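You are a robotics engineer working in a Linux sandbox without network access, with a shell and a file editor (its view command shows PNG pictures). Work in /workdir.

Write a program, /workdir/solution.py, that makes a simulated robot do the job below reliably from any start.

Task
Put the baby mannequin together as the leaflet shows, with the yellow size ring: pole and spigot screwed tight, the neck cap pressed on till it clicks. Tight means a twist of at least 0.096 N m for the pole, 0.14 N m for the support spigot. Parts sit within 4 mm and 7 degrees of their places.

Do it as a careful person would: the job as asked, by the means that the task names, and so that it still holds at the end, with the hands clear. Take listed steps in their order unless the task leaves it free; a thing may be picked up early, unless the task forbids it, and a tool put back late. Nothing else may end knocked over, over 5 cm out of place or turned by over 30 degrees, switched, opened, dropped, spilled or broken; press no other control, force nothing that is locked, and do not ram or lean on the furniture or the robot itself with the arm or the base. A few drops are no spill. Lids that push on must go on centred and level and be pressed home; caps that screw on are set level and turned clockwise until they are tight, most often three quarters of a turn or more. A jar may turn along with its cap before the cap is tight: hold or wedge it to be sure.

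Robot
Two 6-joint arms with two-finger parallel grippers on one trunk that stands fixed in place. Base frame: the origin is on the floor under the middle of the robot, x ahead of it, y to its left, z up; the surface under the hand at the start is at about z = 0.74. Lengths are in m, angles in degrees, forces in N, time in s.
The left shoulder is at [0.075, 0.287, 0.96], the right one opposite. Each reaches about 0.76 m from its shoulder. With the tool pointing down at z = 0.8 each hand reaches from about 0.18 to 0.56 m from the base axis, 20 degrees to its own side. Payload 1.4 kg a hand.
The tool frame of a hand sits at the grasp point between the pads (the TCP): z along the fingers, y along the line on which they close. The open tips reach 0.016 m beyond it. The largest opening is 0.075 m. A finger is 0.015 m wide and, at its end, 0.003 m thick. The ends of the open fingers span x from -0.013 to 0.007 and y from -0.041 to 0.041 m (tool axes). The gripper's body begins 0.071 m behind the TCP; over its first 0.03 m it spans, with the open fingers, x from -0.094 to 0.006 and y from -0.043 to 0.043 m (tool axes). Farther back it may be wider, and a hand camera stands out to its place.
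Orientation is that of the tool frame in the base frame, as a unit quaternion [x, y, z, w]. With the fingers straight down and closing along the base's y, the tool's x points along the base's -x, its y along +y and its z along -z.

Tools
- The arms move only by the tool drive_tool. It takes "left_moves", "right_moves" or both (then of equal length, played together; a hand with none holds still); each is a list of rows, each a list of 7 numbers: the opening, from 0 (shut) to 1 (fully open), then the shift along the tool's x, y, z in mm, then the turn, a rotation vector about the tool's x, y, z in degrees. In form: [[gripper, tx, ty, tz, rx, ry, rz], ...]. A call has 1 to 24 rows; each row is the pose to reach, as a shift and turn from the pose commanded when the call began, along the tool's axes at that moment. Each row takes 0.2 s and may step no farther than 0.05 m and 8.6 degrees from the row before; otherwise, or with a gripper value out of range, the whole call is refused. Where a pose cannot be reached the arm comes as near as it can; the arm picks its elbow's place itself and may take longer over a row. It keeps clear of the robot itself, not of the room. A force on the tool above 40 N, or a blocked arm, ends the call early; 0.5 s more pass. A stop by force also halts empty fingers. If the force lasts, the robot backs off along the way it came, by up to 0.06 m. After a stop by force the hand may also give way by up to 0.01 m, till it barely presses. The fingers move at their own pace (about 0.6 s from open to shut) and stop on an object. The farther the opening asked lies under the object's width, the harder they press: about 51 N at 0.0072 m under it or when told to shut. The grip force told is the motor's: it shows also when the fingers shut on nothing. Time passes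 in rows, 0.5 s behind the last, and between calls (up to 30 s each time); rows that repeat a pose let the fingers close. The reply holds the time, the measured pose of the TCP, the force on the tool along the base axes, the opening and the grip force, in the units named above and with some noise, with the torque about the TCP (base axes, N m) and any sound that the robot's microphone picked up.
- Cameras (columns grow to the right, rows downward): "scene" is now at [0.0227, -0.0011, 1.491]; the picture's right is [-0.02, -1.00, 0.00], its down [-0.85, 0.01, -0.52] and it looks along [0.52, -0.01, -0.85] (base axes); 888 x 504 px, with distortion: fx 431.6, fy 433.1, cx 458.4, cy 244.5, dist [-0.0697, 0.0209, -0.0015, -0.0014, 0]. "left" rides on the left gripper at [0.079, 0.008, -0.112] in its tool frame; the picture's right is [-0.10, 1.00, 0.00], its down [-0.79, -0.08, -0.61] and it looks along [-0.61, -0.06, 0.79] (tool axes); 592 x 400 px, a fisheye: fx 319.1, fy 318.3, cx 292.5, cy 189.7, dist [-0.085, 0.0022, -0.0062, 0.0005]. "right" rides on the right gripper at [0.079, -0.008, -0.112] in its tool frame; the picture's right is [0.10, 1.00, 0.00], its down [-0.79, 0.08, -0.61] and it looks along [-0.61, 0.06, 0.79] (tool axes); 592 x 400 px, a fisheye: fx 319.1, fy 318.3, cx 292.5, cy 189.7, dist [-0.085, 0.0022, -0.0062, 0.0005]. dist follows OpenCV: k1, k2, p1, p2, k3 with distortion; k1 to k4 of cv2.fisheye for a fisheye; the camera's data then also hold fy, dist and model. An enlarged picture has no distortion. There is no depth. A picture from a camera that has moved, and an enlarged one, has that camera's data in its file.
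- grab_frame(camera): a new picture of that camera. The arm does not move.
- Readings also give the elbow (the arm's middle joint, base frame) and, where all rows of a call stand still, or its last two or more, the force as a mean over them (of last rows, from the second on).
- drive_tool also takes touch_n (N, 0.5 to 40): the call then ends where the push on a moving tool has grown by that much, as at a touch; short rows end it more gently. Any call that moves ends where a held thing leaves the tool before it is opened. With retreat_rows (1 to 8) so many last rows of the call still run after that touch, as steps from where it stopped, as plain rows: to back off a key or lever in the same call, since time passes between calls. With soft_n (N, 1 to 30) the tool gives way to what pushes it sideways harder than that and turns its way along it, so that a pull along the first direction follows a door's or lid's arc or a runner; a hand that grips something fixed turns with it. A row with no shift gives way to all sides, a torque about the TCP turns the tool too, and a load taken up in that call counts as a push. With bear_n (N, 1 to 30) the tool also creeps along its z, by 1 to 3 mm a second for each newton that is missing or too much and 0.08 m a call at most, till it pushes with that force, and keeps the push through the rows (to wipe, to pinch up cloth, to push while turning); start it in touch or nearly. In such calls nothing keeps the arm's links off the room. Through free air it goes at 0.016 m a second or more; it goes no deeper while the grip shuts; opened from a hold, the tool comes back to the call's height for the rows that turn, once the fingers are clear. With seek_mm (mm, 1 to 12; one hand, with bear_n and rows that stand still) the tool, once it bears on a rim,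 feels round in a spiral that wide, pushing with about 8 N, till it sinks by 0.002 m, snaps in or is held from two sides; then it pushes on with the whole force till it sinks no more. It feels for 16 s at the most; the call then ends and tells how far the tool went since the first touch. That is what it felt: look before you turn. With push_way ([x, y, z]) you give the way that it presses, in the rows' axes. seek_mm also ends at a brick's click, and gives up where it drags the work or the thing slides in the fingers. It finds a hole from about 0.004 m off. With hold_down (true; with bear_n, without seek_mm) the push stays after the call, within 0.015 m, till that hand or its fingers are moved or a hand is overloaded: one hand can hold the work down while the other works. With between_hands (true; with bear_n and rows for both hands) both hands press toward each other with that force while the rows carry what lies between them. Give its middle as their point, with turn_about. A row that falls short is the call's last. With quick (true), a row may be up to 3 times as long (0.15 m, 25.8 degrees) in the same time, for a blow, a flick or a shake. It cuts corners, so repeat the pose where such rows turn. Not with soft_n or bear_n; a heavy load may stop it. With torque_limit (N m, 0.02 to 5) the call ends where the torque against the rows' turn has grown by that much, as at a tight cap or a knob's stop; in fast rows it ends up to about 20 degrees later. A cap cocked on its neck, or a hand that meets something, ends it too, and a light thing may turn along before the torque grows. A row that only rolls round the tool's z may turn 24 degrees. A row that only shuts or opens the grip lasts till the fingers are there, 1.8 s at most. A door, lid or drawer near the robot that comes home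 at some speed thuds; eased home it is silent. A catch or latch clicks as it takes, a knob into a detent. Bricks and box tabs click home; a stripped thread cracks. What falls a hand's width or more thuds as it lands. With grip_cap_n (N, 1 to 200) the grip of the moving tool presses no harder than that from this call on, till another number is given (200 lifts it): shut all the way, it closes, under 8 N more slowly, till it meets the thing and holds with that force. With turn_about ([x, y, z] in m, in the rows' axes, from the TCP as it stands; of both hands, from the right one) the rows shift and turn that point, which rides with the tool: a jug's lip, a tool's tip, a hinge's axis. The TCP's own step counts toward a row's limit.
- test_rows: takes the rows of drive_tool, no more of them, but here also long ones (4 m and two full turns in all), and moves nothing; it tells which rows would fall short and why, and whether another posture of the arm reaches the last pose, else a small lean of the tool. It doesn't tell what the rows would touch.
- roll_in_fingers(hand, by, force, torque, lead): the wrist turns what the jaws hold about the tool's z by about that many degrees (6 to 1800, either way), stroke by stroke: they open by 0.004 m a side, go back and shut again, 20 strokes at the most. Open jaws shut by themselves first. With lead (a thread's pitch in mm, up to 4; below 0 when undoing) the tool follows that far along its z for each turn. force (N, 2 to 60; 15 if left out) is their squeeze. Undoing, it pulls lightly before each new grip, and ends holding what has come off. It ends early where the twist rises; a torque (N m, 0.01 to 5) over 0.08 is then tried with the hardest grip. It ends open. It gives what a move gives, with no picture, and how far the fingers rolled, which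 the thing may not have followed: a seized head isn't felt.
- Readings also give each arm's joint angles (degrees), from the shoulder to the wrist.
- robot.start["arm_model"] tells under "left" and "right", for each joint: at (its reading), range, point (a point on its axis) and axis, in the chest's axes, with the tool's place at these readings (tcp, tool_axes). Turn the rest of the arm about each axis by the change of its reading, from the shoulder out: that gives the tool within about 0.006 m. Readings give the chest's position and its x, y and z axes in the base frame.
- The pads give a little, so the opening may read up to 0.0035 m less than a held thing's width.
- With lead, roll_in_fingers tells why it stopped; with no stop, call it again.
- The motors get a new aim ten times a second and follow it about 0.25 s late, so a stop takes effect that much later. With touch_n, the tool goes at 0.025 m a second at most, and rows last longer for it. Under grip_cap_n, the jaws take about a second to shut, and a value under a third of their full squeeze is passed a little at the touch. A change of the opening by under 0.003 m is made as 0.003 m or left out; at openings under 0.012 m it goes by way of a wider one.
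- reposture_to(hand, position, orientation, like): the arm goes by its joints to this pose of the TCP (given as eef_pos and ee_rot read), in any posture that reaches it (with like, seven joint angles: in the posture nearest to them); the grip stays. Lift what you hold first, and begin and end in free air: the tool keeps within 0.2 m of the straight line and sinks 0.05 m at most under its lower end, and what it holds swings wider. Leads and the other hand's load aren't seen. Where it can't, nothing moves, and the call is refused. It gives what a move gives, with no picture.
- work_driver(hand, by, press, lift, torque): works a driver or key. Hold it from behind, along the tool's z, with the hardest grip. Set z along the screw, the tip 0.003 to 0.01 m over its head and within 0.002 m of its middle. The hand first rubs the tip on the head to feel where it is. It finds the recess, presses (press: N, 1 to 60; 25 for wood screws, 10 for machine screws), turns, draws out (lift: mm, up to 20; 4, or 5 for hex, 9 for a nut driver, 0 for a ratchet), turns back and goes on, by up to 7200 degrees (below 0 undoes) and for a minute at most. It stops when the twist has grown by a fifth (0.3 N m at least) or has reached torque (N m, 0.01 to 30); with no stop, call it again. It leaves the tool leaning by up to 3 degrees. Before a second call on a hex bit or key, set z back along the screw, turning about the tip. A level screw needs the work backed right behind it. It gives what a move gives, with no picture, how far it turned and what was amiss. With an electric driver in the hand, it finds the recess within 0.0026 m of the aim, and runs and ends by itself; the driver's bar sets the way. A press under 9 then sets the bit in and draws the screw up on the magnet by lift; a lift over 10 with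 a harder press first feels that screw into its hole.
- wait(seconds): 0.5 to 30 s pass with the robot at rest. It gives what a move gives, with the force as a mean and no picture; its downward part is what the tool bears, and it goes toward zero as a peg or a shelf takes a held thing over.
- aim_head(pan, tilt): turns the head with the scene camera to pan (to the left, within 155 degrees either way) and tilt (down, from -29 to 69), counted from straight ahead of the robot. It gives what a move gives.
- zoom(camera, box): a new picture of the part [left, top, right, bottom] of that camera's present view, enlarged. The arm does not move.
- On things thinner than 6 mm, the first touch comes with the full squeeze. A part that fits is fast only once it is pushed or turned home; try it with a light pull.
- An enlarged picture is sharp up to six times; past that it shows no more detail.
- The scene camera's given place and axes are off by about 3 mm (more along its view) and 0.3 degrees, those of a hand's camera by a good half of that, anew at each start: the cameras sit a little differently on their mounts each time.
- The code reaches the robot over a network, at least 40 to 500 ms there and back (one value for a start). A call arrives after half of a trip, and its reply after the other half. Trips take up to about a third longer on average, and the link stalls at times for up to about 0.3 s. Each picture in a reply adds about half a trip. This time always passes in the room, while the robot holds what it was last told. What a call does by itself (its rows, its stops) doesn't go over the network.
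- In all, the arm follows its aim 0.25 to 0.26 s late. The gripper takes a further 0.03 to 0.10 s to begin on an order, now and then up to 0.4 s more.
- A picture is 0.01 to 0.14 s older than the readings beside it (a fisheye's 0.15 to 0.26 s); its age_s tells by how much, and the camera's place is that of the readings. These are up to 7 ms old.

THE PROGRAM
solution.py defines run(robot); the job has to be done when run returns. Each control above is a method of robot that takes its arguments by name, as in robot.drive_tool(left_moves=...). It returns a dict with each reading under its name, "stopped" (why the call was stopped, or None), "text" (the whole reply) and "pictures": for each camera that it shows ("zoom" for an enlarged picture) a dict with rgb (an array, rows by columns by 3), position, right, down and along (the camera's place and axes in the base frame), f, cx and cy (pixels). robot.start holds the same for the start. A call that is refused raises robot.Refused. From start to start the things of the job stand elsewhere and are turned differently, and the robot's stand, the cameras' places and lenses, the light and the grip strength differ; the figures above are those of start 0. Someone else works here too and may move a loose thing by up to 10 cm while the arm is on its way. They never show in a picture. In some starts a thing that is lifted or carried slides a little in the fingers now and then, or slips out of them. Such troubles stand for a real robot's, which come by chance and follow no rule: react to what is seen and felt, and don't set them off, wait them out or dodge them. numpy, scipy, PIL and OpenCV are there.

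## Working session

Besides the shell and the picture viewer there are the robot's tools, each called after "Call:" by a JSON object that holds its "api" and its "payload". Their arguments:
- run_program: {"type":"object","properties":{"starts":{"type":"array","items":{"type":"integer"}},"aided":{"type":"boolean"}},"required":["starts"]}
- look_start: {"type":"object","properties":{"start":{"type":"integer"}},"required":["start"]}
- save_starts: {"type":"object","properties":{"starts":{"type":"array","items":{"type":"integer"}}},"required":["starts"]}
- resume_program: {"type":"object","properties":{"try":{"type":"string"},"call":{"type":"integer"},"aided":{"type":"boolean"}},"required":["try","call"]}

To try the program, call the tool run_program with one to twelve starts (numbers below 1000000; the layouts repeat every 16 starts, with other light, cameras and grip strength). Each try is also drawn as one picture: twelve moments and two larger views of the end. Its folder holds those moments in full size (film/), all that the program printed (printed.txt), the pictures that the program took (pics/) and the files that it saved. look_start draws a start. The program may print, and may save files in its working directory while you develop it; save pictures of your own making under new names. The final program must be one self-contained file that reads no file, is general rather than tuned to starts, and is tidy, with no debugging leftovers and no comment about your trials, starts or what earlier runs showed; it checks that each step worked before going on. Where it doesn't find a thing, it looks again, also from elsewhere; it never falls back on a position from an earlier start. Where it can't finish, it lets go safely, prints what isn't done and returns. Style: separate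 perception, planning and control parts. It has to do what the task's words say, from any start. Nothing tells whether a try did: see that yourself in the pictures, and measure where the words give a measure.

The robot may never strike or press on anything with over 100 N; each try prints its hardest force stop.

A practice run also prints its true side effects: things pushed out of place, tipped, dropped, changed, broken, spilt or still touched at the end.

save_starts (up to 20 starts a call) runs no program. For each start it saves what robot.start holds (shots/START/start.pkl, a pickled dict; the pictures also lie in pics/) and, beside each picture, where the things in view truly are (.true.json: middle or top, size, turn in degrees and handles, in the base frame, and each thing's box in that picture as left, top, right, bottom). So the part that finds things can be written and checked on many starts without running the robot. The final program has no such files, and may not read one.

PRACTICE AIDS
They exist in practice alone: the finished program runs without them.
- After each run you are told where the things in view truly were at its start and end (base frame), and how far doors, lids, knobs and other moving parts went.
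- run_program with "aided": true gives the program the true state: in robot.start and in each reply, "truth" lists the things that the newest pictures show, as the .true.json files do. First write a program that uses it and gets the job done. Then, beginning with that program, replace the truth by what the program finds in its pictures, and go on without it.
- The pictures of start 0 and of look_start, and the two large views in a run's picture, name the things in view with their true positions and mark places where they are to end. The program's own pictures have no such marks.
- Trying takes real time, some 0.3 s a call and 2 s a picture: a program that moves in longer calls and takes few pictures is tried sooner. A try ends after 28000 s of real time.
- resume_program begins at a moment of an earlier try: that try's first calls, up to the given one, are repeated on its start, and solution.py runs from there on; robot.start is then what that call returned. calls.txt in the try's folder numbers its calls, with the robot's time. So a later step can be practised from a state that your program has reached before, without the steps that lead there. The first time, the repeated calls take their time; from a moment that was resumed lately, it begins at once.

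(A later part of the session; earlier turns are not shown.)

Call:
{"api": "run_program", "payload": {"starts": [130,132,133,134,135,136,137,138,139,140], "aided": true}}

```text
start 130: the program ran to its end; ended at 1880 s after 1076 calls; force stops 0; side effects: none; picture: runs/042_start130/film.png
truly, at the start (base frame, m): mannequin foot middle [0.522, 0.111, 0.756], turned -93.0 degrees; cover ring middle [0.351, 0.062, 0.746], turned -22.0 degrees; yellow size ring middle [0.506, -0.018, 0.749], turned 169.0 degrees; hip piece middle [0.392, 0.361, 0.807], turned -144.0 degrees; waist piece middle [0.615, 0.43, 0.787], turned 91.0 degrees; chest piece middle [0.439, 0.579, 0.809], turned 60.0 degrees; neck piece middle [0.476, -0.35, 0.761], turned 138.0 degrees; mannequin arm middle [0.611, -0.177, 0.767], turned 21.0 degrees; mannequin arm middle [0.503, -0.134, 0.763], turned 20.0 degrees; pole middle [0.346, 0.173, 0.749], turned -50.0 degrees; support spigot middle [0.337, -0.303, 0.752], turned 119.0 degrees; neck cap middle [0.665, -0.296, 0.753], turned -106.0 degrees; blue size ring middle [0.471, -0.188, 0.749], turned -89.0 degrees; peg board middle [0.382, -0.09, 0.752], turned -90.0 degrees; arm holder middle [0.569, -0.137, 0.817], turned -89.0 degrees; returns tray middle [0.54, -0.73, 0.775], turned -86.0 degrees
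truly, at the end (base frame, m): mannequin foot middle [0.484, 0.152, 0.756], turned -174.0 degrees; cover ring middle [0.484, 0.152, 0.756], turned -61.0 degrees; yellow size ring middle [0.485, 0.152, 0.771], turned 90.0 degrees; hip piece middle [0.485, 0.152, 0.864], turned -93.0 degrees; waist piece middle [0.484, 0.153, 0.954], turned 87.0 degrees; chest piece middle [0.485, 0.153, 1.046], turned -93.0 degrees; neck piece middle [0.486, 0.152, 1.114], turned -159.0 degrees; mannequin arm middle [0.48, 0.041, 0.998], turned -93.0 degrees; mannequin arm middle [0.492, 0.265, 0.997], turned 87.0 degrees; neck cap middle [0.486, 0.152, 1.14], turned -11.0 degrees
The mannequin is put together.

start 132: the program ran to its end; ended at 1685 s after 949 calls; force stops 0; side effects: none; picture: runs/042_start132/film.png
truly, at the start (base frame, m): mannequin foot middle [0.494, 0.128, 0.756], turned 95.0 degrees; cover ring middle [0.733, 0.037, 0.746], turned -103.0 degrees; yellow size ring middle [0.346, 0.039, 0.749], turned 95.0 degrees; hip piece middle [0.399, 0.346, 0.807], turned -80.0 degrees; waist piece middle [0.568, 0.358, 0.787], turned -84.0 degrees; chest piece middle [0.464, 0.579, 0.809], turned 14.0 degrees; neck piece middle [0.575, -0.281, 0.761], turned 77.0 degrees; mannequin arm middle [0.461, -0.253, 0.762], turned -145.0 degrees; mannequin arm middle [0.468, -0.111, 0.761], turned -25.0 degrees; pole middle [0.311, 0.228, 0.749], turned 38.0 degrees; support spigot middle [0.692, 0.099, 0.752], turned 84.0 degrees; neck cap middle [0.497, -0.305, 0.753], turned 83.0 degrees; blue size ring middle [0.472, -0.19, 0.749], turned -90.0 degrees; peg board middle [0.379, -0.091, 0.752], turned -91.0 degrees; arm holder middle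 [0.561, -0.149, 0.817], turned -85.0 degrees; returns tray middle [0.54, -0.73, 0.775], turned -86.0 degrees
truly, at the end (base frame, m): mannequin foot middle [0.414, 0.141, 0.756], turned 5.0 degrees; cover ring middle [0.413, 0.141, 0.756], turned 171.0 degrees; yellow size ring middle [0.414, 0.142, 0.771], turned 67.0 degrees; hip piece middle [0.414, 0.141, 0.864], turned -87.0 degrees; waist piece middle [0.414, 0.141, 0.954], turned -87.0 degrees; chest piece middle [0.414, 0.141, 1.046], turned -87.0 degrees; neck piece middle [0.414, 0.14, 1.114], turned 119.0 degrees; mannequin arm middle [0.419, 0.029, 0.997], turned -87.0 degrees; mannequin arm middle [0.408, 0.253, 0.997], turned 93.0 degrees; neck cap middle [0.414, 0.14, 1.14], turned 133.0 degrees
The mannequin is put together.

start 133: the program ran to its end; ended at 1924 s after 814 calls; force stops 0; side effects: none; picture: runs/042_start133/film.png
truly, at the start (base frame, m): mannequin foot middle [0.5, 0.12, 0.756], turned -90.0 degrees; cover ring middle [0.354, 0.022, 0.746], turned 27.0 degrees; yellow size ring middle [0.683, 0.089, 0.749], turned -60.0 degrees; hip piece middle [0.4, 0.34, 0.807], turned -80.0 degrees; waist piece middle [0.575, 0.347, 0.787], turned -104.0 degrees; chest piece middle [0.566, 0.549, 0.809], turned 45.0 degrees; neck piece middle [0.709, -0.109, 0.761], turned 80.0 degrees; mannequin arm middle [0.558, -0.339, 0.762], turned 72.0 degrees; mannequin arm middle [0.492, -0.115, 0.763], turned 109.0 degrees; pole middle [0.412, -0.167, 0.761], turned -152.0 degrees; support spigot middle [0.613, -0.022, 0.752], turned -14.0 degrees; neck cap middle [0.488, -0.379, 0.753], turned 115.0 degrees; blue size ring middle [0.478, -0.201, 0.749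], turned -101.0 degrees; peg board middle [0.39, -0.118, 0.752], turned -96.0 degrees; arm holder middle [0.571, -0.136, 0.817], turned -92.0 degrees; returns tray middle [0.54, -0.73, 0.775], turned -86.0 degrees
truly, at the end (base frame, m): mannequin foot middle [0.454, 0.118, 0.756], turned -91.0 degrees; cover ring middle [0.455, 0.118, 0.756], turned 55.0 degrees; yellow size ring middle [0.454, 0.118, 0.771], turned -70.0 degrees; hip piece middle [0.4, 0.34, 0.807], turned -80.0 degrees; waist piece middle [0.575, 0.347, 0.787], turned -104.0 degrees; chest piece middle [0.566, 0.549, 0.809], turned 45.0 degrees; neck piece middle [0.709, -0.109, 0.761], turned 80.0 degrees; mannequin arm middle [0.558, -0.339, 0.762], turned 72.0 degrees; mannequin arm middle [0.492, -0.115, 0.763], turned 109.0 degrees; pole middle [0.454, 0.118, 0.795], turned -168.0 degrees; support spigot middle [0.41, 0.065, 0.762], turned 73.0 degrees; neck cap middle [0.488, -0.379, 0.753], turned 115.0 degrees
ABORTED

start 134: the program ran to its end; ended at 1492 s after 986 calls; force stops 0; side effects: none; picture: runs/042_start134/film.png
truly, at the start (base frame, m): mannequin foot middle [0.508, 0.154, 0.756], turned -87.0 degrees; cover ring middle [0.559, 0.015, 0.746], turned 19.0 degrees; yellow size ring middle [0.67, 0.143, 0.749], turned 118.0 degrees; hip piece middle [0.389, 0.368, 0.807], turned -87.0 degrees; waist piece middle [0.588, 0.356, 0.787], turned 79.0 degrees; chest piece middle [0.543, 0.565, 0.809], turned 131.0 degrees; neck piece middle [0.44, -0.269, 0.761], turned 156.0 degrees; mannequin arm middle [0.604, -0.348, 0.763], turned 47.0 degrees; mannequin arm middle [0.687, -0.122, 0.763], turned -123.0 degrees; pole middle [0.385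, 0.015, 0.749], turned 162.0 degrees; support spigot middle [0.402, -0.057, 0.765], turned 106.0 degrees; neck cap middle [0.407, -0.383, 0.753], turned -104.0 degrees; blue size ring middle [0.472, -0.19, 0.749], turned -90.0 degrees; peg board middle [0.427, -0.073, 0.752], turned -61.0 degrees; returns tray middle [0.54, -0.73, 0.775], turned -86.0 degrees
truly, at the end (base frame, m): mannequin foot middle [0.393, 0.162, 0.756], turned -162.0 degrees; cover ring middle [0.393, 0.161, 0.756], turned -76.0 degrees; yellow size ring middle [0.393, 0.162, 0.771], turned 35.0 degrees; hip piece middle [0.393, 0.162, 0.864], turned -91.0 degrees; waist piece middle [0.392, 0.163, 0.954], turned 89.0 degrees; chest piece middle [0.392, 0.163, 1.046], turned 89.0 degrees; neck piece middle [0.393, 0.162, 1.114], turned -175.0 degrees; mannequin arm middle [0.393, 0.275, 0.997], turned 89.0 degrees; mannequin arm middle [0.391, 0.05, 0.997], turned -91.0 degrees; neck cap middle [0.393, 0.162, 1.14], turned -37.0 degrees
The mannequin is put together.

start 135: the program ran to its end; ended at 1658 s after 1078 calls; force stops 0; side effects: none; picture: runs/042_start135/film.png
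truly, at the start (base frame, m): mannequin foot middle [0.559, 0.179, 0.756], turned 86.0 degrees; cover ring middle [0.422, -0.191, 0.746], turned 153.0 degrees; yellow size ring middle [0.739, -0.131, 0.749], turned 28.0 degrees; hip piece middle [0.455, 0.374, 0.807], turned -80.0 degrees; waist piece middle [0.608, 0.393, 0.787], turned -87.0 degrees; chest piece middle [0.526, 0.592, 0.809], turned -34.0 degrees; neck piece middle [0.47, -0.292, 0.761], turned -149.0 degrees; mannequin arm middle [0.64, 0.027, 0.764], turned -96.0 degrees; mannequin arm middle [0.556, -0.028, 0.764], turned 28.0 degrees; pole middle [0.391, 0.188, 0.749], turned -110.0 degrees; support spigot middle [0.456, -0.13, 0.752], turned -81.0 degrees; neck cap middle [0.567, -0.229, 0.753], turned 102.0 degrees; peg board middle [0.436, -0.037, 0.752], turned -87.0 degrees; blue size ring middle [0.522, -0.14, 0.749], turned -90.0 degrees
truly, at the end (base frame, m): mannequin foot middle [0.438, 0.155, 0.756], turned -17.0 degrees; cover ring middle [0.438, 0.154, 0.756], turned 87.0 degrees; yellow size ring middle [0.439, 0.154, 0.771], turned -21.0 degrees; hip piece middle [0.438, 0.155, 0.864], turned -95.0 degrees; waist piece middle [0.438, 0.156, 0.954], turned -95.0 degrees; chest piece middle [0.438, 0.156, 1.046], turned -95.0 degrees; neck piece middle [0.439, 0.155, 1.114], turned -109.0 degrees; mannequin arm middle [0.429, 0.044, 0.997], turned -95.0 degrees; mannequin arm middle [0.447, 0.268, 0.997], turned 85.0 degrees; neck cap middle [0.439, 0.155, 1.14], turned 151.0 degrees
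The mannequin is put together.

start 136: the program ran to its end; ended at 1789 s after 1001 calls; force stops 0; side effects: none; picture: runs/042_start136/film.png
truly, at the start (base frame, m): mannequin foot middle [0.481, 0.01, 0.756], turned -74.0 degrees; cover ring middle [0.736, 0.004, 0.746], turned 77.0 degrees; yellow size ring middle [0.431, -0.319, 0.749], turned 128.0 degrees; hip piece middle [0.465, 0.242, 0.807], turned -84.0 degrees; waist piece middle [0.66, 0.243, 0.787], turned -101.0 degrees; chest piece middle [0.491, 0.474, 0.809], turned 148.0 degrees; neck piece middle [0.416, -0.431, 0.761], turned 164.0 degrees; mannequin arm middle [0.697, -0.265, 0.812], turned -32.0 degrees; mannequin arm middle [0.578, -0.236, 0.808], turned 173.0 degrees; pole middle [0.518, -0.102, 0.749], turned 54.0 degrees; support spigot middle [0.678, -0.136, 0.752], turned 22.0 degrees; neck cap middle [0.54, -0.466, 0.753], turned 30.0 degrees; peg board middle [0.44, -0.186, 0.752], turned -88.0 degrees; blue size ring middle [0.534, -0.281, 0.749], turned -105.0 degrees; arm holder middle [0.642, -0.258, 0.817], turned -105.0 degrees
truly, at the end (base frame, m): mannequin foot middle [0.43, 0.065, 0.756], turned -168.0 degrees; cover ring middle [0.43, 0.064, 0.756], turned -42.0 degrees; yellow size ring middle [0.431, 0.064, 0.771], turned 55.0 degrees; hip piece middle [0.431, 0.065, 0.864], turned -89.0 degrees; waist piece middle [0.43, 0.066, 0.954], turned -89.0 degrees; chest piece middle [0.431, 0.066, 1.046], turned 91.0 degrees; neck piece middle [0.431, 0.066, 1.114], turned -85.0 degrees; mannequin arm middle [0.429, 0.178, 0.997], turned 91.0 degrees; mannequin arm middle [0.432, -0.046, 0.997], turned -89.0 degrees; neck cap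 middle [0.431, 0.066, 1.14], turned 92.0 degrees
The mannequin is put together.

start 137: the program ran to its end; ended at 1549 s after 1026 calls; force stops 0; side effects: none; picture: runs/042_start137/film.png
truly, at the start (base frame, m): mannequin foot middle [0.504, 0.062, 0.756], turned -99.0 degrees; cover ring middle [0.677, 0.091, 0.746], turned 112.0 degrees; yellow size ring middle [0.346, 0.111, 0.749], turned -87.0 degrees; hip piece middle [0.409, 0.366, 0.807], turned -86.0 degrees; waist piece middle [0.604, 0.301, 0.787], turned 155.0 degrees; chest piece middle [0.584, 0.506, 0.809], turned -55.0 degrees; neck piece middle [0.367, -0.261, 0.761], turned -94.0 degrees; mannequin arm middle [0.614, -0.322, 0.762], turned -141.0 degrees; mannequin arm middle [0.629, -0.094, 0.761], turned -45.0 degrees; pole middle [0.424, -0.185, 0.749], turned 157.0 degrees; support spigot middle [0.601, -0.035, 0.752], turned 59.0 degrees; neck cap middle [0.368, -0.389, 0.753], turned -99.0 degrees; peg board middle [0.351, -0.111, 0.752], turned -90.0 degrees; blue size ring middle [0.442, -0.211, 0.749], turned -90.0 degrees; arm holder middle [0.651, -0.174, 0.817], turned -58.0 degrees
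truly, at the end (base frame, m): mannequin foot middle [0.449, 0.172, 0.756], turned 163.0 degrees; cover ring middle [0.448, 0.171, 0.756], turned 1.0 degrees; yellow size ring middle [0.449, 0.172, 0.771], turned 171.0 degrees; hip piece middle [0.448, 0.172, 0.864], turned -92.0 degrees; waist piece middle [0.448, 0.173, 0.954], turned 88.0 degrees; chest piece middle [0.448, 0.173, 1.046], turned -92.0 degrees; neck piece middle [0.449, 0.172, 1.114], turned -65.0 degrees; mannequin arm middle [0.444, 0.061, 0.998], turned -92.0 degrees; mannequin arm middle [0.452, 0.285, 0.997], turned 88.0 degrees; neck cap middle [0.449, 0.172, 1.14], turned -39.0 degrees
The mannequin is put together.

start 138: the program ran to its end; ended at 1560 s after 970 calls; force stops 0; side effects: none; picture: runs/042_start138/film.png
truly, at the start (base frame, m): mannequin foot middle [0.471, 0.12, 0.756], turned 179.0 degrees; cover ring middle [0.632, 0.173, 0.746], turned -161.0 degrees; yellow size ring middle [0.598, -0.34, 0.749], turned 140.0 degrees; hip piece middle [0.405, 0.323, 0.807], turned -88.0 degrees; waist piece middle [0.573, 0.324, 0.787], turned -9.0 degrees; chest piece middle [0.484, 0.575, 0.809], turned 42.0 degrees; neck piece middle [0.4, -0.34, 0.761], turned 38.0 degrees; mannequin arm middle [0.631, -0.267, 0.761], turned 153.0 degrees; mannequin arm middle [0.693, -0.014, 0.763], turned 4.0 degrees; pole middle [0.324, -0.26, 0.749], turned -12.0 degrees; support spigot middle [0.529, -0.306, 0.752], turned 131.0 degrees; neck cap middle [0.671, -0.326, 0.753], turned 1.0 degrees; peg board middle [0.382, -0.09, 0.752], turned -90.0 degrees; blue size ring middle [0.564, -0.223, 0.749], turned -67.0 degrees; returns tray middle [0.54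, -0.73, 0.775], turned -86.0 degrees
truly, at the end (base frame, m): mannequin foot middle [0.397, 0.09, 0.756], turned 101.0 degrees; cover ring middle [0.397, 0.089, 0.756], turned 156.0 degrees; yellow size ring middle [0.396, 0.09, 0.771], turned -160.0 degrees; hip piece middle [0.397, 0.09, 0.864], turned -88.0 degrees; waist piece middle [0.397, 0.09, 0.954], turned -88.0 degrees; chest piece middle [0.396, 0.09, 1.046], turned -89.0 degrees; neck piece middle [0.397, 0.09, 1.114], turned 147.0 degrees; mannequin arm middle [0.399, -0.022, 0.997], turned -89.0 degrees; mannequin arm middle [0.393, 0.202, 0.997], turned 91.0 degrees; neck cap middle [0.397, 0.09, 1.14], turned 44.0 degrees
The mannequin is put together.

start 139: the program ran to its end; ended at 1428 s after 898 calls; force stops 0; side effects: none; picture: runs/042_start139/film.png
truly, at the start (base frame, m): mannequin foot middle [0.384, 0.008, 0.756], turned 76.0 degrees; cover ring middle [0.454, -0.147, 0.746], turned -92.0 degrees; yellow size ring middle [0.483, -0.456, 0.749], turned -16.0 degrees; hip piece middle [0.472, 0.216, 0.807], turned -100.0 degrees; waist piece middle [0.645, 0.004, 0.787], turned -47.0 degrees; chest piece middle [0.473, 0.379, 0.809], turned 178.0 degrees; neck piece middle [0.464, -0.352, 0.761], turned -179.0 degrees; mannequin arm middle [0.603, -0.13, 0.763], turned -128.0 degrees; mannequin arm middle [0.449, -0.072, 0.763], turned 101.0 degrees; support spigot middle [0.582, -0.396, 0.752], turned -52.0 degrees; neck cap middle [0.365, -0.441, 0.753], turned -168.0 degrees; peg board middle [0.372, -0.189, 0.752], turned -88.0 degrees; blue size ring middle [0.472, -0.29, 0.749], turned -90.0 degrees; arm holder middle [0.562, -0.232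, 0.817], turned -88.0 degrees
truly, at the end (base frame, m): mannequin foot middle [0.379, 0.012, 0.756], turned -50.0 degrees; cover ring middle [0.38, 0.011, 0.756], turned -139.0 degrees; yellow size ring middle [0.38, 0.011, 0.771], turned -13.0 degrees; hip piece middle [0.38, 0.012, 0.864], turned -91.0 degrees; waist piece middle [0.379, 0.012, 0.954], turned -91.0 degrees; chest piece middle [0.38, 0.011, 1.046], turned 89.0 degrees; neck piece middle [0.379, 0.012, 1.114], turned -147.0 degrees; mannequin arm middle [0.379, -0.101, 0.997], turned -91.0 degrees; mannequin arm middle [0.381, 0.124, 0.997], turned 89.0 degrees; neck cap middle [0.379, 0.012, 1.14], turned -51.0 degrees
The mannequin is put together.

start 140: the program ran to its end; ended at 1746 s after 1041 calls; force stops 0; side effects: none; picture: runs/042_start140/film.png
truly, at the start (base frame, m): mannequin foot middle [0.508, 0.225, 0.756], turned 5.0 degrees; cover ring middle [0.347, 0.228, 0.746], turned 176.0 degrees; yellow size ring middle [0.585, 0.086, 0.749], turned -106.0 degrees; hip piece middle [0.395, 0.421, 0.807], turned -78.0 degrees; waist piece middle [0.586, 0.43, 0.787], turned -163.0 degrees; chest piece middle [0.382, 0.604, 0.809], turned 17.0 degrees; neck piece middle [0.391, -0.253, 0.761], turned -157.0 degrees; mannequin arm middle [0.566, -0.169, 0.766], turned -51.0 degrees; mannequin arm middle [0.513, -0.078, 0.761], turned 26.0 degrees; pole middle [0.507, -0.2, 0.749], turned -158.0 degrees; support spigot middle [0.358, 0.284, 0.752], turned 118.0 degrees; neck cap middle [0.572, -0.244, 0.753], turned -123.0 degrees; peg board middle [0.382, 0.01, 0.752], turned -90.0 degrees; blue size ring middle [0.473, -0.082, 0.749], turned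 -90.0 degrees; arm holder middle [0.577, -0.026, 0.817], turned -88.0 degrees
truly, at the end (base frame, m): mannequin foot middle [0.479, 0.173, 0.756], turned -95.0 degrees; cover ring middle [0.48, 0.173, 0.756], turned 155.0 degrees; yellow size ring middle [0.479, 0.173, 0.771], turned 125.0 degrees; hip piece middle [0.479, 0.174, 0.864], turned -93.0 degrees; waist piece middle [0.479, 0.175, 0.954], turned -93.0 degrees; chest piece middle [0.479, 0.174, 1.046], turned -93.0 degrees; neck piece middle [0.48, 0.174, 1.114], turned -122.0 degrees; mannequin arm middle [0.473, 0.062, 0.997], turned -93.0 degrees; mannequin arm middle [0.485, 0.286, 0.997], turned 87.0 degrees; neck cap middle [0.48, 0.174, 1.14], turned -62.0 degrees; returns tray middle [0.54, -0.63, 0.775], turned -86.0 degrees
The mannequin is put together.
```

```bash
cd /workdir; grep -E '^(PRINT|END|ABORT|set aside)|desync|HEARD' runs/042_start*/out.txt | sed 's/runs.042_start//; s/.out.txt//' | cut -c1-170
```

```text
130:    HEARD stopped in row 8 (left hand): the held thing left the tool; the commanded pose is now the measured one
130:PRINT The chest: the chest has slipped out of the fingers.
130:    HEARD heard: snap
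130:PRINT The mannequin is put together.
130:END sim 1873.8 real 3865 cpu 248 MB 703 {'drive_tool': (617, 2637), 'aim_head': (1, 2), 'grab_frame': (193, 397), 'zoom': (265, 499)}
132:    HEARD heard: snap
132:PRINT The mannequin is put together.
132:END sim 1679.0 real 3513 cpu 212 MB 690 {'drive_tool': (536, 2373), 'aim_head': (1, 2), 'grab_frame': (173, 366), 'zoom': (239, 484)}
133:    HEARD stopped in row 9 (right hand): the held thing left the tool; the commanded pose is now the measured one
133:PRINT The spigot: the spigot has slipped out of the fingers.
133:PRINT The spigot: the spigot is not to be seen.
133:PRINT The spigot: the spigot is not to be seen.
133:  desync [ 0.08  1.34 -3.61  1.95  0.95  0.12]
133:PRINT The spigot: the spigot is not to be seen.
133:PRINT The spigot: the spigot is not to be seen.
133:PRINT The spigot: the spigot is not to be seen.
133:PRINT The spigot: the spigot is not to be seen.
133:PRINT The spigot: the spigot is not to be seen.
133:PRINT The spigot: the spigot is not to be seen.
133:PRINT The spigot: the spigot is not to be seen.
133:ABORTED
133:END sim 1923.9 real 3682 cpu 703 MB 619 {'drive_tool': (405, 2160), 'aim_head': (1, 2), 'grab_frame': (151, 289), 'zoom': (256, 365), 'reposture_to': (1, 1)}
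134:set aside arm
134:PRINT The hip: found no way to handle the arm.
134:PRINT The cap: the cap is not where it was.
134:    HEARD heard: snap
134:PRINT The mannequin is put together.
134:END sim 1490.4 real 3499 cpu 388 MB 1076 {'drive_tool': (558, 2231), 'aim_head': (1, 2), 'grab_frame': (173, 330), 'zoom': (254, 433)}
135:set aside pole
135:PRINT The yellow: the fingers do not get to the yellow.
135:set aside arm
135:    HEARD heard: snap
135:PRINT The mannequin is put together.
135:END sim 1656.1 real 3513 cpu 253 MB 746 {'drive_tool': (615, 2430), 'aim_head': (1, 2), 'grab_frame': (187, 344), 'zoom': (275, 419)}
136:set aside arm
136:    HEARD heard: snap
136:PRINT The mannequin is put together.
136:END sim 1783.2 real 3675 cpu 276 MB 1036 {'drive_tool': (582, 2494), 'aim_head': (1, 2), 'grab_frame': (173, 345), 'zoom': (245, 458)}
137:    HEARD stopped in row 9 (left hand): the held thing left the tool; the commanded pose is now the measured one
137:PRINT The cover: the cover has slipped out of the fingers.
137:PRINT The arm: the fingers have missed the arm.
137:    HEARD heard: snap
137:PRINT The mannequin is put together.
137:END sim 1546.6 real 3410 cpu 231 MB 874 {'drive_tool': (596, 2357), 'aim_head': (1, 2), 'grab_frame': (175, 328), 'zoom': (254, 393)}
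138:    HEARD heard: thud | stopped in row 14 (left hand): the held thing left the tool; the commanded pose is now the measured one
138:PRINT The chest: the chest has slipped out of the fingers.
138:  desync [-0.17  0.87 -1.25  4.18  0.11 -1.62]
138:    HEARD heard: snap
138:PRINT The mannequin is put together.
138:END sim 1555.8 real 3476 cpu 206 MB 489 {'drive_tool': (545, 2356), 'aim_head': (1, 2), 'grab_frame': (167, 354), 'zoom': (256, 487), 'reposture_to': (1, 1)}
139:    HEARD heard: snap
139:PRINT The mannequin is put together.
139:END sim 1425.2 real 3250 cpu 229 MB 394 {'drive_tool': (519, 2204), 'aim_head': (1, 2), 'grab_frame': (161, 333), 'zoom': (217, 377)}
140:set aside arm
140:    HEARD heard: snap
140:PRINT The mannequin is put together.
140:END sim 1741.1 real 3871 cpu 474 MB 859 {'drive_tool': (620, 2440), 'aim_head': (1, 2), 'grab_frame': (175, 354), 'zoom': (245, 445)}
```

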